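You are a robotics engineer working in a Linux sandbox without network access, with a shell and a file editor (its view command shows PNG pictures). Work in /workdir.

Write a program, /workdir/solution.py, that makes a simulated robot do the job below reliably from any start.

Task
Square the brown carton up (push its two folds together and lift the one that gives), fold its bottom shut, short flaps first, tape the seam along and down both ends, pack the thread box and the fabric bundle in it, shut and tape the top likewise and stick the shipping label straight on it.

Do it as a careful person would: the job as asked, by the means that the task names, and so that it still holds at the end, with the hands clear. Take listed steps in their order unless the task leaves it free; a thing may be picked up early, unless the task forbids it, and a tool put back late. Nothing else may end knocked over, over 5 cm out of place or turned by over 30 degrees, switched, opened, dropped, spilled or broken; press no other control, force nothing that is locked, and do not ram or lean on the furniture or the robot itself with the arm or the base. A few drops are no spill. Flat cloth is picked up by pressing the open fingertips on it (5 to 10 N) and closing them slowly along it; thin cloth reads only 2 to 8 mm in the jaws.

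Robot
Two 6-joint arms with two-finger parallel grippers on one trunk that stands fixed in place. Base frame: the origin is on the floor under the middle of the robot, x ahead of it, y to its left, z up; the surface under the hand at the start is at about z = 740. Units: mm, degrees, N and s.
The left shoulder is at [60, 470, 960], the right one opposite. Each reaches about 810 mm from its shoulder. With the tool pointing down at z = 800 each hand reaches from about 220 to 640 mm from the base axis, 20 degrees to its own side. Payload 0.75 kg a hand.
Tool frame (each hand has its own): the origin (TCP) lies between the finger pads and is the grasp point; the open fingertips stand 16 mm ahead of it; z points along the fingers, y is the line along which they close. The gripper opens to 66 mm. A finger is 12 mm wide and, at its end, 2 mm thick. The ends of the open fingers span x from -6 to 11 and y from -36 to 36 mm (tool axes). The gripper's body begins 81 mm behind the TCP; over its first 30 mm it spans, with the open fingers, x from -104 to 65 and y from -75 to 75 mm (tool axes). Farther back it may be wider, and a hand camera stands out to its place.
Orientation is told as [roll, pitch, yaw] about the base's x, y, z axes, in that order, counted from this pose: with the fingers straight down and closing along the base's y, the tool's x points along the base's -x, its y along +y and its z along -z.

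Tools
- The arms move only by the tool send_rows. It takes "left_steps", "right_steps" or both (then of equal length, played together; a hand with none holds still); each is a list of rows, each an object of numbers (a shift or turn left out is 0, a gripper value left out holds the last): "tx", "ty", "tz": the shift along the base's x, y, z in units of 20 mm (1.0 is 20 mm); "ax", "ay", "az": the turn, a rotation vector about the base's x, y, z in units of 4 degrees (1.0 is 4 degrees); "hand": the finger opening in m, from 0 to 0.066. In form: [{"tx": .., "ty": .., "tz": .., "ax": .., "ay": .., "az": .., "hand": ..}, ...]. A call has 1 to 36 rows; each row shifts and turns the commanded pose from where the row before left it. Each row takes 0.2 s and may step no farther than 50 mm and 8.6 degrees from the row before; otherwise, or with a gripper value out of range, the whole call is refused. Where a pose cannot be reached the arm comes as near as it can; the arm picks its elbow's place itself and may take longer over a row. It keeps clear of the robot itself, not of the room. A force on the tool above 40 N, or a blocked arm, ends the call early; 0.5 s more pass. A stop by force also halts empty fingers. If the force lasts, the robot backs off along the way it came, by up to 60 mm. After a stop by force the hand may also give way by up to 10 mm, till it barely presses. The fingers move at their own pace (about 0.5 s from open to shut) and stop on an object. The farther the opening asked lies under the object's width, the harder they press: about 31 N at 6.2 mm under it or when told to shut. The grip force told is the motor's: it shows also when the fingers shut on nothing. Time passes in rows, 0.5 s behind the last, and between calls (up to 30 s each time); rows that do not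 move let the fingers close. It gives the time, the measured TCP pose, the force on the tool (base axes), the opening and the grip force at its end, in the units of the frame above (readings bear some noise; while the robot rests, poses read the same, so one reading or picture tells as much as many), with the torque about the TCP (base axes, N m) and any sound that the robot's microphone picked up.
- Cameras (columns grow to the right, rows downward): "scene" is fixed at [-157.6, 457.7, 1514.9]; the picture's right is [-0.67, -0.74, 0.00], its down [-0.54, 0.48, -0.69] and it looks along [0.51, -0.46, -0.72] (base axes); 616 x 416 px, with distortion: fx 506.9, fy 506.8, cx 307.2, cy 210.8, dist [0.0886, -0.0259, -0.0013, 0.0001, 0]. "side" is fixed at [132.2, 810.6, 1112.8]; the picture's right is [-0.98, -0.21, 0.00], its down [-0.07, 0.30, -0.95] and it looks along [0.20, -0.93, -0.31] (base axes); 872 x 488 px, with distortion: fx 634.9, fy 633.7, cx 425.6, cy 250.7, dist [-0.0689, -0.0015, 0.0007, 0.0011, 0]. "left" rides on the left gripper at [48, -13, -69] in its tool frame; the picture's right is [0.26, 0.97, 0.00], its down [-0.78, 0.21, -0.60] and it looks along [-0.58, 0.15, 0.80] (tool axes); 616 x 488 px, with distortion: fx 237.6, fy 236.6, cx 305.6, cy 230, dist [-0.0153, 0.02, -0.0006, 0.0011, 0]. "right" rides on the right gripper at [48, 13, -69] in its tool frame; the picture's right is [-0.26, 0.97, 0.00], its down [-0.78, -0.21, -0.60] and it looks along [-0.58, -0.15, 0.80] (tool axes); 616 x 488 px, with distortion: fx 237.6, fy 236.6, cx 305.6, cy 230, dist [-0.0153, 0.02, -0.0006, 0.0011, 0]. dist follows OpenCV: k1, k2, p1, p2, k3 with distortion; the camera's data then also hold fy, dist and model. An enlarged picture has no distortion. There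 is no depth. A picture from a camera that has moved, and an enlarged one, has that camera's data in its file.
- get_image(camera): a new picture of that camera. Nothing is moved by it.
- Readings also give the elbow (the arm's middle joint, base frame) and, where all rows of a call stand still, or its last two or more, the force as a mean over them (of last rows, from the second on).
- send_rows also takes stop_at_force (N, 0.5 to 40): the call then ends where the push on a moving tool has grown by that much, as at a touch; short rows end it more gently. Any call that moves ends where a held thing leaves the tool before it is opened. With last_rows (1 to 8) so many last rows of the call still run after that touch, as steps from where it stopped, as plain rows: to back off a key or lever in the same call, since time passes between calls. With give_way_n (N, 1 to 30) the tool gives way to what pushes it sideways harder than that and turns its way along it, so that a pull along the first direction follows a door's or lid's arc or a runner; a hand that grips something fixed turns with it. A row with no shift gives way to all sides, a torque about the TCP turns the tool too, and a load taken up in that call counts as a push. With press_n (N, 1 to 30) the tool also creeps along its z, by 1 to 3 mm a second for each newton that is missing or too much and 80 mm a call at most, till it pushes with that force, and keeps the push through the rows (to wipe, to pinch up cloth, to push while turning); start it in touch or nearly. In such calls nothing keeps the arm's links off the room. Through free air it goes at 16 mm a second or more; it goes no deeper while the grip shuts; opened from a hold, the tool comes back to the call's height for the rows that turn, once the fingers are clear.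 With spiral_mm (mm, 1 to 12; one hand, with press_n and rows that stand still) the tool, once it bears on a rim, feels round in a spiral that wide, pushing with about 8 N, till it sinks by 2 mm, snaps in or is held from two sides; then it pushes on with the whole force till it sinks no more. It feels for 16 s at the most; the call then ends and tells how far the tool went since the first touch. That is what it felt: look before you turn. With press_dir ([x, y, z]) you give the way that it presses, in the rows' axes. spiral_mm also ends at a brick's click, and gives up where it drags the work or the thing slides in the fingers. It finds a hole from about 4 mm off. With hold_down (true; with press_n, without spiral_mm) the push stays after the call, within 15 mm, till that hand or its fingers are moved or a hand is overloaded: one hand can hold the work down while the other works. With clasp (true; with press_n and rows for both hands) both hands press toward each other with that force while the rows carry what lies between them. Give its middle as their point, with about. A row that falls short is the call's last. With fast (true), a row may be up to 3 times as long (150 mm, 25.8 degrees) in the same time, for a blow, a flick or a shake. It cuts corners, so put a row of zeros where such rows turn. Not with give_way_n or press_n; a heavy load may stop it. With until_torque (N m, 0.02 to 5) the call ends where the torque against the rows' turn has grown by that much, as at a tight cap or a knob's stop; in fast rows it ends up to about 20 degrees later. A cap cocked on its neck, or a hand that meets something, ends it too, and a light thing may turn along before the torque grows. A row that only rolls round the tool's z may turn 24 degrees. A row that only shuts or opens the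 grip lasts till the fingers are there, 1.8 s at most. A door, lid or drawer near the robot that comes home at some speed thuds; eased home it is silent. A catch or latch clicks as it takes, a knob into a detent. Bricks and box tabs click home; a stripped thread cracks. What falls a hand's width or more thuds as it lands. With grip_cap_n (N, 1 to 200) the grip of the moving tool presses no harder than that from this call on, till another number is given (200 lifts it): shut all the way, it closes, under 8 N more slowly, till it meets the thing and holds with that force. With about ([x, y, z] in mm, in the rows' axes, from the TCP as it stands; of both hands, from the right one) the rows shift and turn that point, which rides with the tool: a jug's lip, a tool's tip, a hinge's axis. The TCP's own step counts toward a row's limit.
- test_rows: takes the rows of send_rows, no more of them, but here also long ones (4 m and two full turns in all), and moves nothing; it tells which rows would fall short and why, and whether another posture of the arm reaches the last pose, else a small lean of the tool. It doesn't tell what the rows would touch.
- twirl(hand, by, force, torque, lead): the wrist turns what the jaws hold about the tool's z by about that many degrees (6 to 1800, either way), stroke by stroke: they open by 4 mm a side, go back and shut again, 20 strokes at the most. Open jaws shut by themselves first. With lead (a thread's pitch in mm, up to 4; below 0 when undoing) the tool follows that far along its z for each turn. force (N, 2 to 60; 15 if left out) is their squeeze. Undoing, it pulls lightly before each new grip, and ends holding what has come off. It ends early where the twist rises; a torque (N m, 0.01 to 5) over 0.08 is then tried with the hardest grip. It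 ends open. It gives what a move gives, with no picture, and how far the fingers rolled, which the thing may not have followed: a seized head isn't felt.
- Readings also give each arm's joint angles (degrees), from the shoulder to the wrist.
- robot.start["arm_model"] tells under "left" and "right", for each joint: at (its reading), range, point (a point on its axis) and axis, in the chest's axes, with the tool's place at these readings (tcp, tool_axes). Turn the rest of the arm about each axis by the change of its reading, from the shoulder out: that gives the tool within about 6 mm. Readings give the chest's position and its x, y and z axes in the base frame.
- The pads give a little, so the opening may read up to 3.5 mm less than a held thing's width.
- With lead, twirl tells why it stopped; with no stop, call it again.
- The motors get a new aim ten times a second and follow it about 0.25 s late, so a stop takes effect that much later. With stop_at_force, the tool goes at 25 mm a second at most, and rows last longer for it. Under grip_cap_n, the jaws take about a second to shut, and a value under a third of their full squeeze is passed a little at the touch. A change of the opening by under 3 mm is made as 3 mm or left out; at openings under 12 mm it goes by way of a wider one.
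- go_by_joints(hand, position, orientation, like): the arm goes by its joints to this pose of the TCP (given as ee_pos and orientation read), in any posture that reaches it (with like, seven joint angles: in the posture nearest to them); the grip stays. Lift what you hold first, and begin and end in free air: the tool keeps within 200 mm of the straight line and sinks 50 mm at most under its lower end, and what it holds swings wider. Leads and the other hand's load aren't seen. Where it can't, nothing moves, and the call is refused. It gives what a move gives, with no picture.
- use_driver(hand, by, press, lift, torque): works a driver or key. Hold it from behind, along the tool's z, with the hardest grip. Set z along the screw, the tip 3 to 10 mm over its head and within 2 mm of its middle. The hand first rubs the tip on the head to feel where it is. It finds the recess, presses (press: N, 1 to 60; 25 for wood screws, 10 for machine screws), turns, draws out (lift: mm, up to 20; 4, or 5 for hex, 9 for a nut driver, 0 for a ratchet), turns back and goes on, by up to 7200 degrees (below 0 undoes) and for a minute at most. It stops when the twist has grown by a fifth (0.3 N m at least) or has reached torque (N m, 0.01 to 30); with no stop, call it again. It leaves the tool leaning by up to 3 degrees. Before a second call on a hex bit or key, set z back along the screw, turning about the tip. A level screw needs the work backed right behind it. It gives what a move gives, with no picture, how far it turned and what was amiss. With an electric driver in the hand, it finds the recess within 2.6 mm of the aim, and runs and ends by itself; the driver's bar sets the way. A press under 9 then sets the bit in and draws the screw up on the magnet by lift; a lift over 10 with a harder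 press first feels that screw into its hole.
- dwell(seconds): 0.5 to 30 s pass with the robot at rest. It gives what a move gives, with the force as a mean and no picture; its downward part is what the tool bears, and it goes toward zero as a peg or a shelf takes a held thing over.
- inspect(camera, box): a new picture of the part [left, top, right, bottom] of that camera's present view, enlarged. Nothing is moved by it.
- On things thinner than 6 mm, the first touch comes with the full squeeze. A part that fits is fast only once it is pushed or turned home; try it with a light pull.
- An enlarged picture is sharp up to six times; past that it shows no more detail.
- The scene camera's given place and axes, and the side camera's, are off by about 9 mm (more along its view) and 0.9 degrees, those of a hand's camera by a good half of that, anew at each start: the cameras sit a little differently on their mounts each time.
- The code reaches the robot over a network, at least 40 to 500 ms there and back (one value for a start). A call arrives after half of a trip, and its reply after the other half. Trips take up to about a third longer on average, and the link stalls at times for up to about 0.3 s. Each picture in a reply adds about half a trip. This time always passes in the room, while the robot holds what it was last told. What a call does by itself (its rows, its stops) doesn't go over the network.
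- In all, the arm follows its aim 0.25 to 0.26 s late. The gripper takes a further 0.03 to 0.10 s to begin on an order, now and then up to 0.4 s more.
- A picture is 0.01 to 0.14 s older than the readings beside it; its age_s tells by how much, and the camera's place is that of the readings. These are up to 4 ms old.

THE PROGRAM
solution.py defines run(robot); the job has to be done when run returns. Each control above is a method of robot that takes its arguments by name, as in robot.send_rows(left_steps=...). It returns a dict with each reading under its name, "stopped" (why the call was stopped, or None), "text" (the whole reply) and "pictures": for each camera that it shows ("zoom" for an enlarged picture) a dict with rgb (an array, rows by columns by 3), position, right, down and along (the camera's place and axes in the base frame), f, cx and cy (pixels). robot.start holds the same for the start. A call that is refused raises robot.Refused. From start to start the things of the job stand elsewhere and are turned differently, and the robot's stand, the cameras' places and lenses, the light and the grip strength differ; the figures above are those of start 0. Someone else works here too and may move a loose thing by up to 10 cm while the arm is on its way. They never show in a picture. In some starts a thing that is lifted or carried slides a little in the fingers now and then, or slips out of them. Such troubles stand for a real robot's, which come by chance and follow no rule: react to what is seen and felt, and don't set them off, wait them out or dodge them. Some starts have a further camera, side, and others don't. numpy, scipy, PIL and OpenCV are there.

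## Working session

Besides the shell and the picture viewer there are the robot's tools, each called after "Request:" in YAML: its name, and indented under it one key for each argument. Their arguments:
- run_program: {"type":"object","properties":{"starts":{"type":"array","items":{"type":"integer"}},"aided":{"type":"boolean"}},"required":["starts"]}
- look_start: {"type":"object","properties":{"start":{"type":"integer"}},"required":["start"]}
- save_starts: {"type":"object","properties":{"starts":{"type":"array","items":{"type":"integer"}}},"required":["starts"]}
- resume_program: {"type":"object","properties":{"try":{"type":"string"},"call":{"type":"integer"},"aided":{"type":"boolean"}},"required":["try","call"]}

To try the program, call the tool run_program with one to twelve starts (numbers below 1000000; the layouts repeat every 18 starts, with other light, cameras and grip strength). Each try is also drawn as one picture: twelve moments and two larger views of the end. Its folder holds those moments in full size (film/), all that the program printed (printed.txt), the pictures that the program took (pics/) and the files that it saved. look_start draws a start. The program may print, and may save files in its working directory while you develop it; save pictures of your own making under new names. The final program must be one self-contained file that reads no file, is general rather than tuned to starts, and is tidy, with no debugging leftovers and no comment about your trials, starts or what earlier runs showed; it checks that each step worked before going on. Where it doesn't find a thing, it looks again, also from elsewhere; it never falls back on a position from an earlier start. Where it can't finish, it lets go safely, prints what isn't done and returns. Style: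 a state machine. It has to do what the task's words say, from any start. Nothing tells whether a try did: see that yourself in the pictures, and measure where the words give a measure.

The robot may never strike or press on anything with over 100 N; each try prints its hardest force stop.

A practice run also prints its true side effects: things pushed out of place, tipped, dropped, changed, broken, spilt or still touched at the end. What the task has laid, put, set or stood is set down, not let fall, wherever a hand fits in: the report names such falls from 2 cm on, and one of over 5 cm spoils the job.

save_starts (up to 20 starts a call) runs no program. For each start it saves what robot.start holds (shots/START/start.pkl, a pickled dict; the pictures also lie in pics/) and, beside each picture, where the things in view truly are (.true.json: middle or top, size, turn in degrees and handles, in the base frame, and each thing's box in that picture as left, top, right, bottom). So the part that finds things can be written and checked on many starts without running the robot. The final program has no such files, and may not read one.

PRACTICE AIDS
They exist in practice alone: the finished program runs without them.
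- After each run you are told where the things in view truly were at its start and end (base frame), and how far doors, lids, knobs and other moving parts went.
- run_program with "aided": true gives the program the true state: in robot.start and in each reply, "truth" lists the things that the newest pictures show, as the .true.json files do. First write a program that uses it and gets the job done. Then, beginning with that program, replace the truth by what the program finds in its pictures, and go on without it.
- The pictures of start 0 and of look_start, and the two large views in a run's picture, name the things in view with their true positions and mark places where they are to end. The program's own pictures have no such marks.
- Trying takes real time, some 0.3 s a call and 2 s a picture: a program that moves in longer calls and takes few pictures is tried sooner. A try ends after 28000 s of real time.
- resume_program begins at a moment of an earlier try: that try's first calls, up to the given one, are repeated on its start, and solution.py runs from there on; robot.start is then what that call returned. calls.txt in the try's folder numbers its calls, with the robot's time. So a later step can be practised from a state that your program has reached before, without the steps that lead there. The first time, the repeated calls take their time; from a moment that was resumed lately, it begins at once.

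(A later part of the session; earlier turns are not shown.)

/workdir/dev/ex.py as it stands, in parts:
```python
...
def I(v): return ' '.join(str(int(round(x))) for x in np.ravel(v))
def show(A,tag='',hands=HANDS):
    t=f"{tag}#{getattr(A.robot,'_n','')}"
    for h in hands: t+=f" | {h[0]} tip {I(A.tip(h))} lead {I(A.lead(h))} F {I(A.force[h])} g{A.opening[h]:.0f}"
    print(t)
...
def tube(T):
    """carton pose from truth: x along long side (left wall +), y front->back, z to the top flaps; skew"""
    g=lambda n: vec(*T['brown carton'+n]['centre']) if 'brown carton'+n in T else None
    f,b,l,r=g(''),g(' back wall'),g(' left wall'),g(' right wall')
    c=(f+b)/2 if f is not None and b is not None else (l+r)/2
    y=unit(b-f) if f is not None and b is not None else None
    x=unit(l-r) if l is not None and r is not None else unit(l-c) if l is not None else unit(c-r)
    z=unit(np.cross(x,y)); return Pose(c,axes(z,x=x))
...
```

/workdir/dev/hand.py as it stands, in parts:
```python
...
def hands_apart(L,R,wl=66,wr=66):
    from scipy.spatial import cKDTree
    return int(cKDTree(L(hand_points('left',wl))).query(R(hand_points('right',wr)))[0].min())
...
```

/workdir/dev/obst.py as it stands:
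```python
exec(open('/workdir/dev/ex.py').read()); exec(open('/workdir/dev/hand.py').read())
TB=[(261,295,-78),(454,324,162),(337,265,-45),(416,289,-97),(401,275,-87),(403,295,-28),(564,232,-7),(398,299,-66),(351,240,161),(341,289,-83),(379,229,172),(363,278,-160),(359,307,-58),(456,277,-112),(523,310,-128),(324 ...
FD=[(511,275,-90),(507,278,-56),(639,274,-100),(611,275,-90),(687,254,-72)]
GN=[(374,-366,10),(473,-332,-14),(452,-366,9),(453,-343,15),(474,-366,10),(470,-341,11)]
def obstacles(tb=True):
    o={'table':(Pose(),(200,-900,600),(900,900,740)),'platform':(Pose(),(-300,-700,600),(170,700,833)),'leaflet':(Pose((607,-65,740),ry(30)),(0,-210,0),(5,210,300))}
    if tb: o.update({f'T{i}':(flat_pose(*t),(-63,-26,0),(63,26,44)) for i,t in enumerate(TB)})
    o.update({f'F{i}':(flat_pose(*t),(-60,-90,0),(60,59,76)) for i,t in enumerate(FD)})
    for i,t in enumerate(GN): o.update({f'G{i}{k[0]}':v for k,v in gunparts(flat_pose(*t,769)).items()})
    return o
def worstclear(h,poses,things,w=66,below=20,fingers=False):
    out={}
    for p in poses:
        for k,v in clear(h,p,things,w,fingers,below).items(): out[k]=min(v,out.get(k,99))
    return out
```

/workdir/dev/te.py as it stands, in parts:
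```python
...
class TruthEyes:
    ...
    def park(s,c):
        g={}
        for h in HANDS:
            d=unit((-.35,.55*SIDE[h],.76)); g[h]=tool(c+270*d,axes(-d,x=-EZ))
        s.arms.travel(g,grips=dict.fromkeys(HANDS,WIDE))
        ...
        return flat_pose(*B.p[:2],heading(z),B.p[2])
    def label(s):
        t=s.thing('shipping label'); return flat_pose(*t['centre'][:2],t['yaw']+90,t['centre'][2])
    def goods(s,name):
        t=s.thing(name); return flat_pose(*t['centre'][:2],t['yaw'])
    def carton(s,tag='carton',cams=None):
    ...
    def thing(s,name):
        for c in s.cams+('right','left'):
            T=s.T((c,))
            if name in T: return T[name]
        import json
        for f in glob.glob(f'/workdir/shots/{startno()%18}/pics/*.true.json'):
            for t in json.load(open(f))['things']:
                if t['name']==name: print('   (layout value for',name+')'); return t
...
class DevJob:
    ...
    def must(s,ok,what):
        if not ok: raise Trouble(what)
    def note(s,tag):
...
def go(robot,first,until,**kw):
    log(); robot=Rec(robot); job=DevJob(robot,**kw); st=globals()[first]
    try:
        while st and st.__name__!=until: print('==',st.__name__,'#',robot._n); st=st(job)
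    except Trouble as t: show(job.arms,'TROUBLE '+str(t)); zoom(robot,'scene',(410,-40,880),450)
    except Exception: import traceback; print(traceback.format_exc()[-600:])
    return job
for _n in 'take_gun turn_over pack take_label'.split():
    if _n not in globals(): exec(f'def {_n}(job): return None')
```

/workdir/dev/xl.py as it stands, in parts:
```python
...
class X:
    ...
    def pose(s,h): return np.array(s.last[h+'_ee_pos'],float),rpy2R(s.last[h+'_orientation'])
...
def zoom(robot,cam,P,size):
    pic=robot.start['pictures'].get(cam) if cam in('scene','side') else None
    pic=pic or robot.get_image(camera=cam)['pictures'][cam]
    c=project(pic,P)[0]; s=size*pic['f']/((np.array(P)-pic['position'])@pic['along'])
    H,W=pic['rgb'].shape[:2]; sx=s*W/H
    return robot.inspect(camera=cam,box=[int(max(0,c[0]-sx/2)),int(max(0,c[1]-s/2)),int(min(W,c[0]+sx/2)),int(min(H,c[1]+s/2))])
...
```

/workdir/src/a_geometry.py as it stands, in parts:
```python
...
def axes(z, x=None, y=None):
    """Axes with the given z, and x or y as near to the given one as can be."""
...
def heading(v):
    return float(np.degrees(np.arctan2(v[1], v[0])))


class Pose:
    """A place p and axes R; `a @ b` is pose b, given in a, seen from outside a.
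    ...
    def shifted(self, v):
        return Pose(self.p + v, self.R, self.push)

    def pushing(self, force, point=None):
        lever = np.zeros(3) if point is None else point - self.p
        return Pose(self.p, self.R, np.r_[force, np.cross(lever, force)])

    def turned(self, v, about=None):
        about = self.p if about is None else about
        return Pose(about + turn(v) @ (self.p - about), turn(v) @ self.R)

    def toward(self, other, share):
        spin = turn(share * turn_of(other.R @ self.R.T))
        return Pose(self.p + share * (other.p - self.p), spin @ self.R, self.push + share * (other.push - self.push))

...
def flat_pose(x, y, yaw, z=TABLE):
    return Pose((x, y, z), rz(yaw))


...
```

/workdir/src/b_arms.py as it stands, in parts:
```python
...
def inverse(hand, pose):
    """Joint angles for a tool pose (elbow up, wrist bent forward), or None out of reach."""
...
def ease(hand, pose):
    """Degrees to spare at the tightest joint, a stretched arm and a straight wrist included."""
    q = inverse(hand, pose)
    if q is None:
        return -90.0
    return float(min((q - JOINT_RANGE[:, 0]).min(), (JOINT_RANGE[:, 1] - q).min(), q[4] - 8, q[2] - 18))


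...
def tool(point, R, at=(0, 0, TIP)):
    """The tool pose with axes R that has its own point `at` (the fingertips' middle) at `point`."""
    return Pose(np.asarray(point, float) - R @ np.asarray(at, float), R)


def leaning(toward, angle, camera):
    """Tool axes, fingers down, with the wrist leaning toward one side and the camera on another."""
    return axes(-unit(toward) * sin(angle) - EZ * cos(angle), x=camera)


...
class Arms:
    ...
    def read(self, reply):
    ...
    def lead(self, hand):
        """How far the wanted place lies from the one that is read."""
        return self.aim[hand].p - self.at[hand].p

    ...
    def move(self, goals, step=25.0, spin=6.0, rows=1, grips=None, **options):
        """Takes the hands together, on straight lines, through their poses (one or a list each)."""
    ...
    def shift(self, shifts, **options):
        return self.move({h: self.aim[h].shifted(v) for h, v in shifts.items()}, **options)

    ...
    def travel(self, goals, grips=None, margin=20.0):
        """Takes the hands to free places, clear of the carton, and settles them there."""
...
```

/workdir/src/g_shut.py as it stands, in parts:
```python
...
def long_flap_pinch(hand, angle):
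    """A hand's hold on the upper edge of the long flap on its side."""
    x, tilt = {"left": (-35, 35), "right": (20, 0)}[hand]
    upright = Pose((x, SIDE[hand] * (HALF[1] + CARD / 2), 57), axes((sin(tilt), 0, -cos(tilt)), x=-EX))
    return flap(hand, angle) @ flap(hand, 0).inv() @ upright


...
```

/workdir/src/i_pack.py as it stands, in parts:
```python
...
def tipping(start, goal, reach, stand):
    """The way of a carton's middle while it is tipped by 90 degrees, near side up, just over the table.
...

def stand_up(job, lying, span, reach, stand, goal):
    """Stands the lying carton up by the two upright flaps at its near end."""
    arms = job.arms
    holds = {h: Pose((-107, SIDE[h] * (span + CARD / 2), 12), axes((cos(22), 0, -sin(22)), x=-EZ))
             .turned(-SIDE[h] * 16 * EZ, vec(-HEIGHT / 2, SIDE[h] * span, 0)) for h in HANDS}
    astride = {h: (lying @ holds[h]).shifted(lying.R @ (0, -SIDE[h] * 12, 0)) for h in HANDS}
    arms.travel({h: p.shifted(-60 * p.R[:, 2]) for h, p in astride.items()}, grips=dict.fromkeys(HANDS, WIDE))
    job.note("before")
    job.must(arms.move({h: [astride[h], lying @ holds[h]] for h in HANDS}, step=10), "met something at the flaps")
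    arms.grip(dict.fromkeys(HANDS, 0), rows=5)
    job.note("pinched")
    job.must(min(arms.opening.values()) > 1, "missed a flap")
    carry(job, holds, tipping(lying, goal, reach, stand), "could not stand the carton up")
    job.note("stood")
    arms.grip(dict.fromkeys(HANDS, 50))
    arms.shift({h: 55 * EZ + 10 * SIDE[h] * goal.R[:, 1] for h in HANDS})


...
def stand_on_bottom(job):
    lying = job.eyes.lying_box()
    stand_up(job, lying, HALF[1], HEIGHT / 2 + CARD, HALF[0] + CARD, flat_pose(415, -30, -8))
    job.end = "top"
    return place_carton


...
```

```bash
cd /workdir
cat > src/f_open.py <<'E'
# ---------------------------------------------------------------- squaring the carton up

LEFT_FOLD = HALF[0] + 2.0  # the flat carton's edges, in its lying frame
RIGHT_FOLD = -HALF[0] - 2 * HALF[1] - 2.0


def right_corner(wall):
    """Where the right fold is, in the lying frame, with the short walls raised by this angle."""
    return vec(0, -HALF[0] - 2 * HALF[1] * cos(wall), CARD + 2 * HALF[1] * sin(wall))


def opening_place(job):
    """Where the flat carton has room for the hands at both folds."""
    return flat_pose(np.clip(job.eyes.label().p[0] - 112, 372, 430), 18, 0)


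def blocker(lean, gap=0.0):
    """The open left fingertips on the table at the left fold."""
    return tool((0, LEFT_FOLD + gap, 0), leaning(EY, lean, -EY), (6, 0, TIP))


def place_flat(job):
    """Drags the flat carton under both hands' fingertips to where there is room to open it."""
    arms = job.arms
    lying, wall = job.eyes.tube()
    goal = opening_place(job)
    if wall > 8:
        return square_up
    if max(lying.gap(goal) / vec(14, 7)) < 1:
        return snap_open
    middle = Pose((0, -HALF[1], 0))

    def finger(hand, pose, height=0.0, push=0.0):
        spot = (pose @ middle)((0, 115 * SIDE[hand], 9 + height))
        return tool(spot, leaning(vec(-0.5, SIDE[hand], 0), 16, -EX)).pushing(-push * EZ)

    start, end = lying @ middle, goal @ middle
    way = [Pose(start.toward(end, min(1, 2 * s)).p, start.toward(end, s).R) @ middle.inv() for s in np.linspace(0, 1, 9)]
    arms.travel({h: finger(h, lying, 25) for h in HANDS}, grips=dict.fromkeys(HANDS, 0))
    job.must(arms.move({h: [finger(h, lying), finger(h, lying, push=5)] for h in HANDS}, step=9), "met something over the carton")
    job.note("pressed")
    job.must(arms.move({h: [finger(h, pose, push=5) for pose in way] for h in HANDS}, step=12), "could not drag the carton")
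    job.note("dragged")
    arms.move({h: [finger(h, goal), finger(h, goal, 40)] for h in HANDS})
    return place_flat


def snap_open(job):
    """Pushes the two folds together and lifts the right one until the walls rise."""
    arms = job.arms
    lying, _ = job.eyes.tube()
    across = lying.R[:, 1]

    def pusher(spot, gap=0.0):
        return lying @ tool(spot - (0, 2 + gap, CARD), leaning(-EY, 3, EY), (6, 0, TIP))

    def pressed(pose, push, down=3.0):
        return pose.pushing(push * across - down * EZ)

    outside = {"left": lying @ blocker(18, 14), "right": pusher(right_corner(0), 14)}
    arms.travel({h: p.shifted(22 * EZ) for h, p in outside.items()}, grips=dict.fromkeys(HANDS, 56))
    job.must(arms.move({h: [p, pressed(p, 0)] for h, p in outside.items()}, step=8), "met something beside the carton")
    job.note("down")
    left, right = lying @ blocker(18), pusher(right_corner(0))
    job.must(arms.move({"left": [pressed(left, 0), pressed(left, -7)], "right": [pressed(right, 0), pressed(right, 7)]}, step=5),
             "could not reach the folds")
    job.note("in")
    lying = lying.shifted(-(arms.lead("right") @ across) * across)
    left = left.shifted(-(arms.lead("left") @ across) * across)
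    stations = ((0, 16, 0), (5, 16, -3), (9, 19, -4), (9, 21, -5), (16, 18, -3), (25, 12, 0))
    job.must(arms.move({"left": [pressed(left, -0.6 * push, 4) for _, push, _ in stations],
                        "right": [pressed(pusher(right_corner(a)), push, down) for a, push, down in stations]}, rows=4),
             "the folds do not give")
    job.note("snap")

    def lifted(wall, push):
        return pressed(pusher(right_corner(wall) - 4 * EZ), push, 0)

    job.must(arms.move({"left": pressed(left, -5, 4), "right": lifted(30, 7)}), "the walls do not rise")
    job.must(arms.move({"right": [lifted(a, 6) for a in range(35, 71, 5)]}, step=14), "the walls do not rise")
    job.note("70")
    arms.move({"right": [lifted(a, 0).shifted(-10 * across) for a in range(60, 14, -9)]}, step=22)
    arms.shift({"left": 10 * across + 50 * EZ, "right": -12 * across + 60 * EZ})
    return square_up


def square_up(job):
    """Bends the walls far past upright, so that they spring back to square."""
    arms = job.arms
    lying, first = job.eyes.tube()
    if first > 85:
        return stand_tube
    if first < 8:
        return place_flat

    def slid(wall):
        """The carton goes to the right as it narrows, which makes room for the left hand."""
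        room = np.clip(lying.p[1] + 80, 0, 2 * HALF[1] * (cos(first) - cos(min(wall, 75))))
        return lying @ Pose((0, -room * (first < 70), 0))

    def corner(wall, push=0.0, down=0.0):
        """The open right hand astride the upper right corner, one fingertip on the top."""
        reach = WIDE / cos(20) if wall < 70 else WIDE * (cos(20) + sin(20) * cos(wall) / sin(wall))
        spot = right_corner(wall) + (0, reach - CARD * sin(wall), CARD)
        return (slid(wall) @ tool(spot, leaning(-EY, 20, -EX), (2, WIDE / 2, TIP))).pushing(lying.R @ (0, push, -down))

    def blocking(wall):
        return (slid(wall) @ blocker(np.clip(wall - 50, 18, 36))).pushing(lying.R @ (0, -np.clip(wall / 12, 2, 5), -3))

    beside = {"right": corner(first).shifted(lying.R @ (0, -20, 25))}
    if first < 70:
        beside["left"] = lying @ blocker(18, 14).shifted(22 * EZ)
    arms.travel(beside, grips={h: {"left": 56, "right": WIDE}[h] for h in beside})
    job.must(arms.move({h: p.shifted(-22 * EZ) for h, p in beside.items()}, step=8), "met something beside the carton")
    job.note("under")
    if first < 70:
        walls = np.linspace(first, 86, 14)
        job.must(arms.move({"left": [blocking(a) for a in walls],
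                            "right": [corner(a, np.interp(a, (20, 60), (2, 6)), np.interp(a, (30, 70, 86), (0, 5, 15))) for a in walls]},
                           step=9, spin=3), "the walls do not rise")
        job.note("86")
        arms.move({"left": [(slid(90) @ blocker(36, 15)).shifted(30 * EZ), (slid(90) @ blocker(25, 70)).shifted(150 * EZ)]})
        job.note("left gone")
    else:
        job.must(arms.move({"right": [corner(first), corner(first, 0, 14)]}, step=8), "met something over the carton")
    job.must(arms.move({"right": [corner(a, 4, np.interp(a, (100, 135), (15, 9))) for a in range(90, 136, 5)]}, step=8),
             "the walls do not bend")
    job.robot.dwell(seconds=3)
    job.note("135")
    arms.move({"right": [corner(a, 0, 0).shifted(lying.R @ (0, -5, 8)) for a in range(130, 79, -10)]}, step=14)
    arms.shift({"right": lying.R @ (0, -40, 50)})
    return square_up


def stand_tube(job):
    """Stands the square tube up with its bottom flaps on top."""
    lying, _ = job.eyes.tube()
    stand_up(job, lying.shifted((HALF[1] + CARD) * EZ), HALF[0], HEIGHT / 2 + FLAP, HALF[1] + CARD, flat_pose(385, -40, 0))
    return place_carton
E
cat >> dev/te.py <<'E'
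def _tube(s,tag='tube'):
    T=s.T()
    if 'brown carton' in T: t=T['brown carton']; L=flat_pose(*t['centre'][:2],t['yaw']+90); tilt=t['tilt']; z=t['centre'][2]
    else:
        n=[k for k in T if k.startswith('brown carton')]; print(n); T=s.T(('left','right')); t=T['brown carton']; L=flat_pose(*t['centre'][:2],t['yaw']+90); tilt=t['tilt']; z=t['centre'][2]
    w=wall(T); print('   T',tag,I(L.p[:2]),I(z),'yaw',I(L.yaw),'tilt',tilt,'wall',I(w))
    if tag=='tube':
        lo=-107-150*cos(min(w,90)); s.arms.obstacle=(L@Pose((0,(107+lo)/2,0)),vec(127,(107-lo)/2,7+150*sin(w))); s.park(L((0,-75*cos(w),60*sin(w)+20)))
    return L,w
TruthEyes.tube=_tube
_note=DevJob.note
def _note2(s,tag):
    if getattr(s,'lying',False):
        show(s.arms,tag)
        if s.look is True or tag in s.look: s.eyes.tube('')
        if tag in s.shots: zoom(s.robot,'scene',(400,-50,800),450)
    else: _note(s,tag)
DevJob.note=_note2
E
cat > /tmp/q.py <<'E'
exec(open('/workdir/dev/obst.py').read())
ob={k:v for k,v in obstacles(False).items() if k in('platform','table')}
for X in(372,430):
  for up in(12,25,39):
    for pitch in(22,30):
      for yaw in (12,16):
        lying=flat_pose(X,-80,0,818.5); span=105
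        holds = {h: Pose((-105, SIDE[h] * (span + CARD / 2), up), axes((cos(pitch), 0, -sin(pitch)), x=-EZ)).turned(-SIDE[h] * yaw * EZ, vec(-HEIGHT / 2, SIDE[h] * span, 0)) for h in HANDS}
        way=tipping(lying,flat_pose(385,-40,0),126.5,78.5)
        o=''
        for h in HANDS:
            pre=(lying@holds[h]); pre=pre.shifted(-60*pre.R[:,2]); ps=[pre]+[w@holds[h] for w in [lying]+way]
            o+=f' {h[0]} ease {I(min(ease(h,p) for p in ps))} {worstclear(h,ps,ob,below=60)}'
        print(X,up,pitch,yaw,o)
E
python3 /tmp/q.py
```

```text
372 12 22 12  l ease 23 {'platform': -16, 'table': 56} r ease 4 {'platform': -16, 'table': 56}
372 12 22 16  l ease 28 {'platform': -16, 'table': 55} r ease 2 {'platform': -16, 'table': 55}
372 12 30 12  l ease 13 {'platform': -8} r ease 12 {'platform': -8}
372 12 30 16  l ease 18 {'platform': -7} r ease 9 {'platform': -7}
372 25 22 12  l ease 20 {'platform': -6} r ease 7 {'platform': -6}
372 25 22 16  l ease 26 {'platform': -4} r ease 5 {'platform': -4}
372 25 30 12  l ease -3 {'platform': -3} r ease 16 {'platform': -3}
372 25 30 16  l ease 15 {'platform': -3} r ease 13 {'platform': -3}
372 39 22 12  l ease 9 {'platform': -4} r ease 11 {'platform': -4}
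372 39 22 16  l ease 20 {'platform': -4} r ease 8 {'platform': -4}
372 39 30 12  l ease -90 {'platform': 7} r ease 16 {'platform': 7}
372 39 30 16  l ease -90 {'platform': 9} r ease 17 {'platform': 9}
430 12 22 12  l ease 23 {'platform': -2, 'table': 54} r ease 6 {'platform': -2, 'table': 54}
430 12 22 16  l ease 28 {'platform': 0, 'table': 54} r ease 3 {'platform': 0, 'table': 54}
430 12 30 12  l ease 13 {'platform': 13} r ease 13 {'platform': 13}
430 12 30 16  l ease 18 {'platform': 13} r ease 10 {'platform': 13}
430 25 22 12  l ease 20 {'platform': 4} r ease 8 {'platform': 4}
430 25 22 16  l ease 26 {'platform': 4} r ease 6 {'platform': 4}
430 25 30 12  l ease -3 {'platform': 22} r ease 17 {'platform': 22}
430 25 30 16  l ease 15 {'platform': 23} r ease 13 {'platform': 23}
430 39 22 12  l ease 9 {'platform': 18} r ease 11 {'platform': 18}
430 39 22 16  l ease 20 {'platform': 18} r ease 9 {'platform': 18}
430 39 30 12  l ease -90 {'platform': 33} r ease 16 {'platform': 33}
430 39 30 16  l ease -90 {'platform': 34} r ease 17 {'platform': 34}
```

```bash
cd /workdir; cat > /tmp/q.py <<'E'
exec(open('/workdir/dev/obst.py').read())
ob={k:v for k,v in obstacles(False).items() if k in('platform','table')}
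for X,goal in((372,(350,0,0)),(372,(350,-10,10)),(430,(385,0,0)),(430,(385,15,0)),(430,(380,10,10))):
  for up,pitch,yaw,back in((39,30,16,50),(42,33,16,50),(39,30,20,50)):
        lying=flat_pose(X,-80,0,818.5); span=105
        holds = {h: Pose((-105, SIDE[h] * (span + CARD / 2), up), axes((cos(pitch), 0, -sin(pitch)), x=-EZ)).turned(-SIDE[h] * yaw * EZ, vec(-HEIGHT / 2, SIDE[h] * span, 0)) for h in HANDS}
        way=tipping(lying,flat_pose(*goal),126.5,78.5)
        o=''
        for h in HANDS:
            pre=(lying@holds[h]); pre=pre.shifted(-back*pre.R[:,2]); ps=[pre]+[w@holds[h] for w in [lying]+way]; ps.append(ps[-1].shifted(55*EZ))
            o+=f' {h[0]} ease {I([ease(h,p) for p in (ps[0],ps[1],ps[-3],ps[-1])])} {worstclear(h,ps,ob,below=40)}'
        print(X,goal,up,pitch,yaw,o)
for b in((350,0,-90),(385,10,-90),(380,10,-80),(350,-10,-80)):
    box=flat_pose(*b,917); P={h:box@long_flap_pinch(h,-10) for h in HANDS}
    print(b,[I([ease(h,P[h]),ease(h,P[h].shifted(60*EZ))]) for h in HANDS],hands_apart(P['left'],P['right']),[I(inverse(h,P[h])) for h in HANDS])
E
python3 /tmp/q.py
```

```text
372 (350, 0, 0) 39 30 16  l ease 42 40 23 17 {'platform': 9} r ease 24 17 23 17 {'platform': 9}
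372 (350, 0, 0) 42 33 16  l ease 47 43 19 13 {'platform': 11} r ease 28 22 19 13 {'platform': 11}
372 (350, 0, 0) 39 30 20  l ease 41 38 26 20 {'platform': 10} r ease 22 14 26 20 {'platform': 10}
372 (350, -10, 10) 39 30 16  l ease 42 40 33 28 {'platform': 9} r ease 24 17 11 2 {'platform': 9}
372 (350, -10, 10) 42 33 16  l ease 47 43 30 25 {'platform': 11} r ease 28 22 6 -90 {'platform': 11}
372 (350, -10, 10) 39 30 20  l ease 41 38 37 31 {'platform': 10} r ease 22 14 15 7 {'platform': 10}
430 (385, 0, 0) 39 30 16  l ease 44 40 16 8 {'platform': 35} r ease 24 17 16 8 {'platform': 35}
430 (385, 0, 0) 42 33 16  l ease 41 38 11 -90 {} r ease 30 22 11 -90 {}
430 (385, 0, 0) 39 30 20  l ease 40 37 20 13 {'platform': 37} r ease 21 14 20 13 {'platform': 37}
430 (385, 15, 0) 39 30 16  l ease 44 40 17 10 {'platform': 35} r ease 24 17 14 -3 {'platform': 35}
430 (385, 15, 0) 42 33 16  l ease 41 38 13 5 {} r ease 30 22 8 -90 {}
430 (385, 15, 0) 39 30 20  l ease 40 37 21 14 {'platform': 37} r ease 21 14 19 11 {'platform': 37}
430 (380, 10, 10) 39 30 16  l ease 44 40 30 24 {'platform': 35} r ease 24 17 -90 -90 {'platform': 35}
430 (380, 10, 10) 42 33 16  l ease 41 38 26 20 {} r ease 30 22 -90 -90 {}
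430 (380, 10, 10) 39 30 20  l ease 40 37 33 27 {'platform': 37} r ease 21 14 -90 -90 {'platform': 37}
(350, 0, -90) ['36 35', '14 16'] 77 ['38 34 63 35 70 -57', '69 25 72 -10 80 161']
(385, 10, -90) ['30 22', '18 20'] 77 ['35 40 53 35 75 -57', '66 30 63 -9 82 157']
(380, 10, -80) ['39 40', '29 30'] 77 ['36 31 69 34 63 -52', '65 26 70 -8 78 146']
(350, -10, -80) ['41 43', '26 27'] 77 ['40 29 73 34 60 -50', '67 20 80 -9 75 149']
```

```bash
cd /workdir; python3 - <<'E'
import re
p='src/i_pack.py'; s=open(p).read()
s=s.replace('''def stand_up(job, lying, span, reach, stand, goal):
    """Stands the lying carton up by the two upright flaps at its near end."""
    arms = job.arms
    holds = {h: Pose((-107, SIDE[h] * (span + CARD / 2), 12), axes((cos(22), 0, -sin(22)), x=-EZ))
             .turned(-SIDE[h] * 16 * EZ, vec(-HEIGHT / 2, SIDE[h] * span, 0)) for h in HANDS}
''','''def side_flap_holds(span, height, pitch, splay):
    """Both hands' holds, from the lying carton's middle, on the two upright flaps at its near end."""
    return {h: Pose((-106, SIDE[h] * (span + CARD / 2), height), axes((cos(pitch), 0, -sin(pitch)), x=-EZ))
            .turned(-SIDE[h] * splay * EZ, vec(-HEIGHT / 2, SIDE[h] * span, 0)) for h in HANDS}


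def stand_up(job, lying, holds, reach, stand, goal):
    """Stands the lying carton up on its far end."""
    arms = job.arms
''').replace("p.shifted(-60 * p.R[:, 2]) for h, p in astride","p.shifted(-55 * p.R[:, 2]) for h, p in astride")
s=s.replace("stand_up(job, lying, HALF[1], HEIGHT / 2 + CARD,","stand_up(job, lying, side_flap_holds(HALF[1], 12, 22, 16), HEIGHT / 2 + CARD,")
s=s.replace("arms.shift({h: 55 * EZ + 10 * SIDE[h] * goal.R[:, 1] for h in HANDS})","arms.shift({h: 50 * EZ + goal.R @ (-15, 10 * SIDE[h], 0) for h in HANDS})")
open(p,'w').write(s)
p='src/f_open.py'; s=open(p).read()
s=s.replace('''    stand_up(job, lying.shifted((HALF[1] + CARD) * EZ), HALF[0], HEIGHT / 2 + FLAP, HALF[1] + CARD, flat_pose(385, -40, 0))
''','''    goal = flat_pose(np.clip(lying.p[0] - 22, 345, 385), 0, 0)
    holds = side_flap_holds(HALF[0], 39, 30, 19)
    stand_up(job, lying.shifted((HALF[1] + CARD) * EZ), holds, HEIGHT / 2 + FLAP, HALF[1] + CARD, goal)
''')
open(p,'w').write(s)
p='dev/te.py'; s=open(p).read()
s=s.replace("while st and st.__name__!=until: print('==',st.__name__,'#',robot._n); st=st(job)",
"""seen={}
        while st and st.__name__!=until:
            n=st.__name__; seen[n]=seen.get(n,0)+1; job.lying=n in('place_flat','snap_open','square_up','stand_tube')
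            if seen[n]>4: break
            print('==',n,'#',robot._n,'t',I(job.arms.reply['t'])); st=st(job)""")
s=s.replace("""    def label(s):
        t=s.thing('shipping label')""","""    def label(s):
        t=s.__dict__.get('_label') or s.thing('shipping label'); s._label=t
        if t is None: return flat_pose(600,280,0,815)
        t=t""").replace("t=t; return","return")
open(p,'w').write(s)
E
cat > solution.py <<'E'
exec(open('/workdir/dev/ex.py').read())
def run(robot):
    go(robot,'place_flat','place_carton',look=('dragged','snap','70','86','left gone','135'),shots=('86',))
E
python3 -c "exec(open('/workdir/solution.py').read())"; grep -n "def label" -A4 dev/te.py
```

```text
20:    def label(s):
21-        t=s.__dict__.get('_label') or s.thing('shipping label'); s._label=t
22-        if t is None: return flat_pose(600,280,0,815)
23-        return flat_pose(*t['centre'][:2],t['yaw']+90,t['centre'][2])
24-    def goods(s,name):
```

Request:
run_program:
  starts: [11,15,2]
  aided: true

```text
start 11: the program ran to its end; ended at 3 s after 4 calls; force stops 0; side effects: none; picture: runs/070_start11/film.png
truly, at the start (base frame, mm): thread box middle [363.0, 278.0, 762.0], turned -160.0 degrees; brown carton inside top [473.0, 73.0, 818.0], turned -173.0 degrees; fabric bundle middle [465.0, -490.0, 759.0], turned 2.0 degrees; shipping label middle [485.0, 275.0, 815.0], turned -90.0 degrees; brown carton back top flap middle [340.0, -77.0, 751.0], turned to 0.0 degrees (shut 90.0, open 0.0); brown carton right top flap middle [309.0, -77.0, 744.0], turned to -0.0 degrees (shut 90.0, open 0.0); brown carton back wall middle [329.0, 11.0, 751.0], turned to 178.0 degrees (shut 90.0, open 0.0); brown carton front top flap middle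 [489.0, -59.0, 742.0], turned to 0.0 degrees (shut 90.0, open 0.0); brown carton back bottom flap middle [319.0, 99.0, 751.0], turned to 0.0 degrees (shut 90.0, open 0.0); brown carton left top flap middle [518.0, -52.0, 748.0], turned to 0.0 degrees (shut 90.0, open 0.0); label feeder middle [511.0, 275.0, 777.0], turned -90.0 degrees; brown carton right bottom flap middle [289.0, 92.0, 744.0], turned to -0.0 degrees (shut 90.0, open 0.0); brown carton left wall middle [508.0, 32.0, 748.0], turned to 2.0 degrees (shut 90.0, open 0.0); brown carton front bottom flap middle [468.0, 117.0, 742.0], turned to 0.0 degrees (shut 90.0, open 0.0); brown carton left bottom flap middle [498.0, 117.0, 748.0], turned to 0.0 degrees (shut 90.0, open 0.0); red tape gun middle [374.0, -366.0, 769.0], turned 10.0 degrees
truly, at the end (base frame, mm): thread box middle [363.0, 278.0, 762.0], turned -160.0 degrees; brown carton inside top [473.0, 73.0, 818.0], turned -173.0 degrees; fabric bundle middle [465.0, -490.0, 759.0], turned 2.0 degrees; shipping label middle [485.0, 275.0, 815.0], turned -90.0 degrees; brown carton back top flap middle [340.0, -77.0, 751.0], turned to 0.0 degrees (shut 90.0, open 0.0); brown carton right top flap middle [309.0, -77.0, 744.0], turned to -0.0 degrees (shut 90.0, open 0.0); brown carton back wall middle [329.0, 11.0, 751.0], turned to 178.0 degrees (shut 90.0, open 0.0); brown carton front top flap middle [489.0, -59.0, 742.0], turned to 0.0 degrees (shut 90.0, open 0.0); brown carton back bottom flap middle [319.0, 99.0, 751.0], turned to 0.0 degrees (shut 90.0, open 0.0); brown carton left top flap middle [518.0, -52.0, 748.0], turned to 0.0 degrees (shut 90.0, open 0.0); label feeder middle [511.0, 275.0, 777.0], turned -90.0 degrees; brown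 carton right bottom flap middle [289.0, 92.0, 744.0], turned to -0.0 degrees (shut 90.0, open 0.0); brown carton left wall middle [508.0, 32.0, 748.0], turned to 2.0 degrees (shut 90.0, open 0.0); brown carton front bottom flap middle [468.0, 117.0, 742.0], turned to 0.0 degrees (shut 90.0, open 0.0); brown carton left bottom flap middle [498.0, 117.0, 748.0], turned to 0.0 degrees (shut 90.0, open 0.0); red tape gun middle [374.0, -366.0, 769.0], turned 10.0 degrees
truly, parts that move: brown carton back top flap turns from 90 (shut) to 0 (open) degrees: 0 at the start, 0 to 0 on the way, 0 at the end; brown carton right top flap turns from 90 (shut) to 0 (open) degrees: -0 at the start, -0 to -0 on the way, -0 at the end; brown carton back wall turns from 90 (shut) to 0 (open) degrees: 178 at the start, 178 to 178 on the way, 178 at the end; brown carton front top flap turns from 90 (shut) to 0 (open) degrees: 0 at the start, 0 to 0 on the way, 0 at the end; brown carton back bottom flap turns from 90 (shut) to 0 (open) degrees: 0 at the start, 0 to 0 on the way, 0 at the end; brown carton left top flap turns from 90 (shut) to 0 (open) degrees: 0 at the start, 0 to 0 on the way, 0 at the end; brown carton right bottom flap turns from 90 (shut) to 0 (open) degrees: -0 at the start, -0 to -0 on the way, -0 at the end; brown carton left wall turns from 90 (shut) to 0 (open) degrees: 2 at the start, 2 to 2 on the way, 2 at the end

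start 15: the program ran to its end; ended at 73 s after 41 calls; force stops 1, the hardest at 40 N; side effects: mo carton right is still touched; mo carton back is still touched; mo carton left is still touched; picture: runs/070_start15/film.png
truly, at the start (base frame, mm): brown carton middle [432.0, 51.0, 742.0], turned -117.0 degrees; thread box middle [324.0, 261.0, 762.0], turned -130.0 degrees; brown carton inside top [392.0, 71.0, 818.0], turned -117.0 degrees; fabric bundle middle [543.0, -447.0, 759.0], turned 0.0 degrees; shipping label middle [607.0, 291.0, 815.0], turned -71.0 degrees; brown carton back bottom flap middle [285.0, -44.0, 751.0], turned to 0.0 degrees (shut 90.0, open 0.0); brown carton right bottom flap middle [275.0, -72.0, 744.0], turned to -0.0 degrees (shut 90.0, open 0.0); brown carton back wall middle [364.0, -83.0, 751.0], turned to 178.0 degrees (shut 90.0, open 0.0); brown carton right wall middle [351.0, -110.0, 744.0], turned to 2.0 degrees (shut 90.0, open 0.0); brown carton left bottom flap middle [369.0, 116.0, 748.0], turned to 0.0 degrees (shut 90.0, open 0.0); brown carton back top flap middle [444.0, -123.0, 751.0], turned to 0.0 degrees (shut 90.0, open 0.0); brown carton right top flap middle [427.0, -148.0, 744.0], turned to -0.0 degrees (shut 90.0, open 0.0); brown carton front bottom flap middle [352.0, 91.0, 742.0], turned to 0.0 degrees (shut 90.0, open 0.0); brown carton left wall middle [445.0, 78.0, 748.0], turned to 2.0 degrees (shut 90.0, open 0.0); brown carton front top flap middle [511.0, 11.0, 742.0], turned to 0.0 degrees (shut 90.0, open 0.0); brown carton left top flap middle [521.0, 40.0, 748.0], turned to 0.0 degrees (shut 90.0, open 0.0)
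truly, at the end (base frame, mm): brown carton middle [434.0, -37.0, 742.0], turned -89.0 degrees; thread box middle [324.0, 261.0, 762.0], turned -130.0 degrees; brown carton inside top [390.0, -38.0, 819.0], turned -89.0 degrees; fabric bundle middle [543.0, -447.0, 759.0], turned 0.0 degrees; shipping label middle [607.0, 291.0, 815.0], turned -71.0 degrees; brown carton right wall middle [437.0, -184.0, 807.0], turned to 58.1 degrees (shut 90.0, open 0.0); brown carton back wall middle [436.0, -116.0, 873.0], turned to 121.9 degrees (shut 90.0, open 0.0); brown carton left wall middle [433.0, 30.0, 809.0], turned to 58.1 degrees (shut 90.0, open 0.0); brown carton right top flap middle [522.0, -182.0, 806.0], turned to 0.1 degrees (shut 90.0, open 0.0); brown carton left top flap middle [518.0, 31.0, 808.0], turned to 0.0 degrees (shut 90.0, open 0.0); brown carton right bottom flap middle [353.0, -185.0, 807.0], turned to 0.4 degrees (shut 90.0, open 0.0); brown carton back top flap middle [525.0, -115.0, 873.0], turned to 0.0 degrees (shut 90.0, open 0.0); brown carton left bottom flap middle [348.0, 28.0, 809.0], turned to -0.1 degrees (shut 90.0, open 0.0); brown carton back bottom flap middle [347.0, -118.0, 874.0], turned to 0.0 degrees (shut 90.0, open 0.0); brown carton front top flap middle [523.0, -35.0, 742.0], turned to 0.2 degrees (shut 90.0, open 0.0); brown carton front bottom flap middle [345.0, -39.0, 743.0], turned to 0.5 degrees (shut 90.0, open 0.0)
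truly, parts that move: brown carton back bottom flap turns from 90 (shut) to 0 (open) degrees: 0 at the start, 0 to 0 on the way, 0 at the end; brown carton right bottom flap turns from 90 (shut) to 0 (open) degrees: -0 at the start, -0 to 0.4 on the way, 0.4 at the end; brown carton back wall turns from 90 (shut) to 0 (open) degrees: 178 at the start, 105.8 to 178 on the way, 121.9 at the end; brown carton right wall turns from 90 (shut) to 0 (open) degrees: 2 at the start, 2 to 74.2 on the way, 58.1 at the end; brown carton left bottom flap turns from 90 (shut) to 0 (open) degrees: 0 at the start, -0.1 to 0 on the way, -0.1 at the end; brown carton back top flap turns from 90 (shut) to 0 (open) degrees: 0 at the start, 0 to 0 on the way, 0 at the end; brown carton right top flap turns from 90 (shut) to 0 (open) degrees: -0 at the start, -0 to 0.1 on the way, 0.1 at the end; brown carton front bottom flap turns from 90 (shut) to 0 (open) degrees: 0 at the start, 0 to 0.5 on the way, 0.5 at the end

start 2: the program ran to its end; ended at 69 s after 39 calls; force stops 1, the hardest at 40 N; side effects: mo carton right is still touched; mo carton back is still touched; mo carton left is still touched; picture: runs/070_start2/film.png
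truly, at the start (base frame, mm): brown carton middle [448.0, 53.0, 742.0], turned -91.0 degrees; thread box middle [337.0, 265.0, 762.0], turned -45.0 degrees; brown carton inside top [404.0, 53.0, 818.0], turned -91.0 degrees; fabric bundle middle [489.0, -447.0, 759.0], turned 2.0 degrees; shipping label middle [485.0, 263.0, 815.0], turned -56.0 degrees; brown carton back bottom flap middle [358.0, -96.0, 751.0], turned to 0.0 degrees (shut 90.0, open 0.0); brown carton right bottom flap middle [362.0, -126.0, 744.0], turned to -0.0 degrees (shut 90.0, open 0.0); brown carton front bottom flap middle [360.0, 54.0, 742.0], turned to 0.0 degrees (shut 90.0, open 0.0); label feeder middle [507.0, 278.0, 777.0], turned -56.0 degrees; brown carton back wall middle [447.0, -97.0, 751.0], turned to 178.0 degrees (shut 90.0, open 0.0); brown carton left bottom flap middle [364.0, 84.0, 748.0], turned to 0.0 degrees (shut 90.0, open 0.0); brown carton right wall middle [447.0, -127.0, 744.0], turned to 2.0 degrees (shut 90.0, open 0.0); brown carton left wall middle [449.0, 83.0, 748.0], turned to 2.0 degrees (shut 90.0, open 0.0); brown carton left top flap middle [534.0, 82.0, 748.0], turned to 0.0 degrees (shut 90.0, open 0.0); brown carton back top flap middle [536.0, -98.0, 751.0], turned to 0.0 degrees (shut 90.0, open 0.0); brown carton front top flap middle [537.0, 52.0, 742.0], turned to 0.0 degrees (shut 90.0, open 0.0)
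truly, at the end (base frame, mm): brown carton middle [381.0, -14.0, 742.0], turned -87.0 degrees; thread box middle [337.0, 265.0, 762.0], turned -45.0 degrees; brown carton inside top [336.0, -16.0, 819.0], turned -87.0 degrees; fabric bundle middle [489.0, -447.0, 759.0], turned 2.0 degrees; shipping label middle [485.0, 263.0, 815.0], turned -56.0 degrees; brown carton right wall middle [390.0, -170.0, 799.0], turned to 47.8 degrees (shut 90.0, open 0.0); brown carton back wall middle [386.0, -114.0, 858.0], turned to 132.2 degrees (shut 90.0, open 0.0); brown carton left wall middle [377.0, 42.0, 801.0], turned to 47.8 degrees (shut 90.0, open 0.0); brown carton right bottom flap middle [305.0, -175.0, 799.0], turned to 0.0 degrees (shut 90.0, open 0.0); brown carton right top flap middle [474.0, -165.0, 799.0], turned to -0.0 degrees (shut 90.0, open 0.0); brown carton left top flap middle [462.0, 47.0, 801.0], turned to 0.0 degrees (shut 90.0, open 0.0); brown carton back bottom flap middle [298.0, -119.0, 858.0], turned to 0.0 degrees (shut 90.0, open 0.0); brown carton back top flap middle [475.0, -109.0, 858.0], turned to 0.0 degrees (shut 90.0, open 0.0); brown carton left bottom flap middle [293.0, 38.0, 801.0], turned to 0.0 degrees (shut 90.0, open 0.0); brown carton front top flap middle [469.0, -9.0, 743.0], turned to 0.2 degrees (shut 90.0, open 0.0); brown carton front bottom flap middle [292.0, -19.0, 742.0], turned to 0.1 degrees (shut 90.0, open 0.0)
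truly, parts that move: brown carton back bottom flap turns from 90 (shut) to 0 (open) degrees: 0 at the start, 0 to 0 on the way, 0 at the end; brown carton right bottom flap turns from 90 (shut) to 0 (open) degrees: -0 at the start, -0 to -0 on the way, 0 at the end; brown carton front bottom flap turns from 90 (shut) to 0 (open) degrees: 0 at the start, 0 to 0.1 on the way, 0.1 at the end; brown carton back wall turns from 90 (shut) to 0 (open) degrees: 178 at the start, 105.7 to 178 on the way, 132.2 at the end; brown carton left bottom flap turns from 90 (shut) to 0 (open) degrees: 0 at the start, 0 to 0 on the way, 0 at the end; brown carton right wall turns from 90 (shut) to 0 (open) degrees: 2 at the start, 2 to 74.3 on the way, 47.8 at the end; brown carton left wall turns from 90 (shut) to 0 (open) degrees: 2 at the start, 2 to 74.3 on the way, 47.8 at the end; brown carton left top flap turns from 90 (shut) to 0 (open) degrees: 0 at the start, 0 to 0 on the way, 0 at the end
```

```bash
cd /workdir; for d in runs/070*; do echo $d; cat $d/log.txt; done
```

```text
runs/070_start11
== place_flat # 0 t 0
['brown carton inside', 'brown carton back top flap', 'brown carton right top flap', 'brown carton back wall', 'brown carton front top flap', 'brown carton back bottom flap', 'brown carton left top flap', 'brown carton right bottom flap', 'brown carton left wall', 'brown carton front bottom flap', 'brown carton left bottom flap']
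#',robot._n,'t',I(job.arms.reply['t'])); st=st(job)
                                                              ~~^^^^^
  File "/workdir/src/f_open.py", line 25, in place_flat
    lying, wall = job.eyes.tube()
                  ~~~~~~~~~~~~~^^
  File "te.py", line 85, in _tube
    n=[k for k in T if k.startswith('brown carton')]; print(n); T=s.T(('left','right')); t=T['brown carton']; L=flat_pose(*t['centre'][:2],t['yaw']+90); tilt=t['tilt']; z=t['centre'][2]
                                                                                           ~^^^^^^^^^^^^^^^^
KeyError: 'brown carton'

runs/070_start15
== place_flat # 0 t 0
   T tube 432 51 742 yaw -27 tilt 0 wall 2
pressed#8 | l tip 451 88 751 lead -1 -1 -2 F -4 4 8 g0 | r tip 348 -118 750 lead -2 0 -1 F 1 2 11 g0
dragged#9 | l tip 433 60 752 lead -3 -2 -3 F 12 -9 0 g0 | r tip 428 -170 750 lead 2 -2 -1 F -12 -5 11 g0
   T  430 23 745 yaw -1 tilt 2 wall 2
== place_flat # 12 t 18
   T tube 429 22 742 yaw 0 tilt 0 wall 2
== snap_open # 16 t 23
   T tube 429 22 742 yaw 0 tilt 0 wall 2
down#22 | l tip 428 150 737 lead 1 -1 1 F 0 -1 5 g56 | r tip 429 -254 741 lead 0 -1 -2 F 0 0 14 g56
in#23 | l tip 427 131 737 lead 2 4 1 F 5 2 -6 g56 | r tip 431 -250 741 lead -2 9 -2 F -10 -22 18 g57
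snap#24 | l tip 430 134 737 lead -1 -2 1 F -11 18 5 g56 | r tip 430 -232 804 lead -1 -3 -1 F 1 -11 -5 g56
   T  427 20 742 yaw 2 tilt 0 wall 27
70#28 | l tip 430 133 737 lead -1 -2 1 F -5 12 9 g55 | r tip 428 -147 881 lead 1 -4 -4 F -9 -12 3 g56
   T  428 18 743 yaw 2 tilt 1 wall 74
== square_up # 32 t 51
   T tube 426 13 742 yaw 3 tilt 0 wall 25
under#39 | l tip 420 140 740 lead 0 0 -2 F 1 0 4 g56 | r tip 441 -209 804 lead -1 -1 -1 F 1 1 6 g66
  !! 40 ['stopped in row 18 (left hand): the force on the tool passed its limit at 40 N (the reading']
TROUBLE the walls do not rise#40 | l tip 431 81 737 lead 0 0 0 F 9 -8 1 g56 | r tip 440 -187 865 lead 0 0 0 F 2 -1 3 g66
runs/070_start2
== place_flat # 0 t 0
   T tube 448 53 742 yaw -1 tilt 0 wall 2
pressed#8 | l tip 448 94 748 lead 1 -1 1 F 1 -1 10 g0 | r tip 445 -137 754 lead -1 1 -5 F -3 -2 12 g0
dragged#9 | l tip 376 62 747 lead -3 -4 2 F 10 -6 -2 g0 | r tip 376 -171 754 lead -3 0 -5 F 10 6 1 g0
   T  377 20 742 yaw 1 tilt 0 wall 2
== place_flat # 12 t 17
   T tube 377 20 742 yaw 1 tilt 0 wall 2
== snap_open # 16 t 23
   T tube 377 20 742 yaw 1 tilt 0 wall 2
down#21 | l tip 375 148 739 lead 0 -1 0 F 2 0 8 g56 | r tip 383 -258 742 lead -1 1 -2 F 3 0 12 g55
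in#22 | l tip 374 134 738 lead 1 -1 0 F 0 10 -4 g56 | r tip 386 -250 742 lead -5 7 -2 F -1 -17 -2 g56
snap#23 | l tip 374 135 738 lead 1 -1 0 F 7 0 -8 g56 | r tip 385 -230 808 lead -3 -5 -5 F 0 -11 -4 g56
   T  379 21 742 yaw 3 tilt 0 wall 29
70#27 | l tip 372 135 738 lead 3 -1 0 F 6 -1 -6 g56 | r tip 379 -146 881 lead 1 -4 -4 F -9 -13 0 g56
   T  378 19 743 yaw 3 tilt 0 wall 74
== square_up # 31 t 49
   T tube 376 17 742 yaw 3 tilt 0 wall 25
under#37 | l tip 368 145 738 lead 1 -1 0 F -5 5 12 g56 | r tip 390 -205 803 lead -1 -1 -2 F 3 2 4 g66
  !! 38 ['stopped in row 14 (left hand): the force on the tool passed its limit at 40 N (the reading']
TROUBLE the walls do not rise#38 | l tip 377 104 738 lead 0 0 0 F 2 -4 -1 g56 | r tip 390 -186 851 lead 0 0 0 F 2 0 2 g66
```

```bash
cd /workdir
python3 - <<'E'
p='src/f_open.py'; s=open(p).read()
s=s.replace('''        walls = np.linspace(first, 86, 14)
        job.must(arms.move({"left": [blocking(a) for a in walls],
                            "right": [corner(a, np.interp(a, (20, 60), (2, 6)), np.interp(a, (30, 70, 86), (0, 5, 15))) for a in walls]},
                           step=9, spin=3), "the walls do not rise")
''','''        for walls in np.array_split(np.linspace(first, 86, 15), 5):
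          job.must(arms.move({"left": [blocking(a) for a in walls],
                            "right": [corner(a, np.interp(a, (20, 60), (1, 4)), np.interp(a, (75, 86), (0, 14)))
                                      .shifted(np.interp(a, (70, 84), (10, 0)) * EZ) for a in walls]},
                           step=9, spin=3), "the walls do not rise")
          job.note("w")
''').replace("pushing(lying.R @ (0, -np.clip(wall / 12, 2, 5), -3))","pushing(lying.R @ (0, -np.clip(wall / 15, 1, 4), -1))")
open(p,'w').write(s)
p='dev/te.py'; s=open(p).read()
s=s.replace("n=[k for k in T if k.startswith('brown carton')]; print(n); T=s.T(('left','right')); t=T['brown carton']; L=flat_pose(*t['centre'][:2],t['yaw']+90); tilt=t['tilt']; z=t['centre'][2]",
"a,b=[vec(*T['brown carton front %s flap'%e]['centre']) for e in('bottom','top')]; L=flat_pose(*((a+b)/2)[:2],heading(b-a)); tilt=0; z=a[2]")
open(p,'w').write(s)
E
cat > solution.py <<'E'
exec(open('/workdir/dev/ex.py').read())
def run(robot):
    go(robot,'square_up','place_carton',look=('w','left gone','135'),shots=('86',))
E
```

```text
(no output)
```

Request:
resume_program:
  try: "070_start15"
  call: 32
  aided: true

```text
start 15: the program ran to its end; ended at 128 s after 47 calls; force stops 0; side effects: none; picture: runs/071_start15/film.png
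truly, at the start (base frame, mm): brown carton middle [432.0, 51.0, 742.0], turned -117.0 degrees; thread box middle [324.0, 261.0, 762.0], turned -130.0 degrees; brown carton inside top [392.0, 71.0, 818.0], turned -117.0 degrees; fabric bundle middle [543.0, -447.0, 759.0], turned 0.0 degrees; shipping label middle [607.0, 291.0, 815.0], turned -71.0 degrees; brown carton back bottom flap middle [285.0, -44.0, 751.0], turned to 0.0 degrees (shut 90.0, open 0.0); brown carton right bottom flap middle [275.0, -72.0, 744.0], turned to -0.0 degrees (shut 90.0, open 0.0); brown carton back wall middle [364.0, -83.0, 751.0], turned to 178.0 degrees (shut 90.0, open 0.0); brown carton right wall middle [351.0, -110.0, 744.0], turned to 2.0 degrees (shut 90.0, open 0.0); brown carton left bottom flap middle [369.0, 116.0, 748.0], turned to 0.0 degrees (shut 90.0, open 0.0); brown carton back top flap middle [444.0, -123.0, 751.0], turned to 0.0 degrees (shut 90.0, open 0.0); brown carton right top flap middle [427.0, -148.0, 744.0], turned to -0.0 degrees (shut 90.0, open 0.0); brown carton front bottom flap middle [352.0, 91.0, 742.0], turned to 0.0 degrees (shut 90.0, open 0.0); brown carton left wall middle [445.0, 78.0, 748.0], turned to 2.0 degrees (shut 90.0, open 0.0); brown carton front top flap middle [511.0, 11.0, 742.0], turned to 0.0 degrees (shut 90.0, open 0.0); brown carton left top flap middle [521.0, 40.0, 748.0], turned to 0.0 degrees (shut 90.0, open 0.0)
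truly, at the end (base frame, mm): brown carton middle [320.0, 3.0, 866.0], turned -88.0 degrees; thread box middle [324.0, 261.0, 762.0], turned -130.0 degrees; brown carton inside top [397.0, 6.0, 911.0], turned -88.0 degrees; fabric bundle middle [543.0, -447.0, 759.0], turned 0.0 degrees; shipping label middle [607.0, 291.0, 815.0], turned -71.0 degrees; brown carton right bottom flap middle [402.0, -107.0, 951.0], turned to -7.7 degrees (shut 90.0, open 0.0); brown carton left bottom flap middle [393.0, 115.0, 951.0], turned to -4.8 degrees (shut 90.0, open 0.0); brown carton right wall middle [402.0, -102.0, 866.0], turned to 88.7 degrees (shut 90.0, open 0.0); brown carton back bottom flap middle [474.0, 6.0, 955.0], turned to 0.0 degrees (shut 90.0, open 0.0); brown carton left wall middle [393.0, 111.0, 866.0], turned to 88.7 degrees (shut 90.0, open 0.0); brown carton front bottom flap middle [321.0, 3.0, 955.0], turned to 0.5 degrees (shut 90.0, open 0.0); brown carton back wall middle [474.0, 6.0, 866.0], turned to 91.3 degrees (shut 90.0, open 0.0); brown carton right top flap middle [402.0, -102.0, 781.0], turned to 0.2 degrees (shut 90.0, open 0.0); brown carton left top flap middle [393.0, 111.0, 781.0], turned to 0.0 degrees (shut 90.0, open 0.0); brown carton back top flap middle [474.0, 6.0, 778.0], turned to -0.0 degrees (shut 90.0, open 0.0); brown carton front top flap middle [323.0, 3.0, 778.0], turned to 4.0 degrees (shut 90.0, open 0.0)
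truly, parts that move: brown carton back bottom flap turns from 90 (shut) to 0 (open) degrees: 0 at the start, 0 to 0 on the way, 0 at the end; brown carton right bottom flap turns from 90 (shut) to 0 (open) degrees: -0 at the start, -20.8 to 0.4 on the way, -7.7 at the end; brown carton back wall turns from 90 (shut) to 0 (open) degrees: 178 at the start, 45 to 178 on the way, 91.3 at the end; brown carton right wall turns from 90 (shut) to 0 (open) degrees: 2 at the start, 2 to 135 on the way, 88.7 at the end; brown carton left bottom flap turns from 90 (shut) to 0 (open) degrees: 0 at the start, -15.3 to 0 on the way, -4.8 at the end; brown carton back top flap turns from 90 (shut) to 0 (open) degrees: 0 at the start, 0 to 0 on the way, -0 at the end; brown carton right top flap turns from 90 (shut) to 0 (open) degrees: -0 at the start, -0 to 0.2 on the way, 0.2 at the end; brown carton front bottom flap turns from 90 (shut) to 0 (open) degrees: 0 at the start, 0 to 0.5 on the way, 0.5 at the end
```

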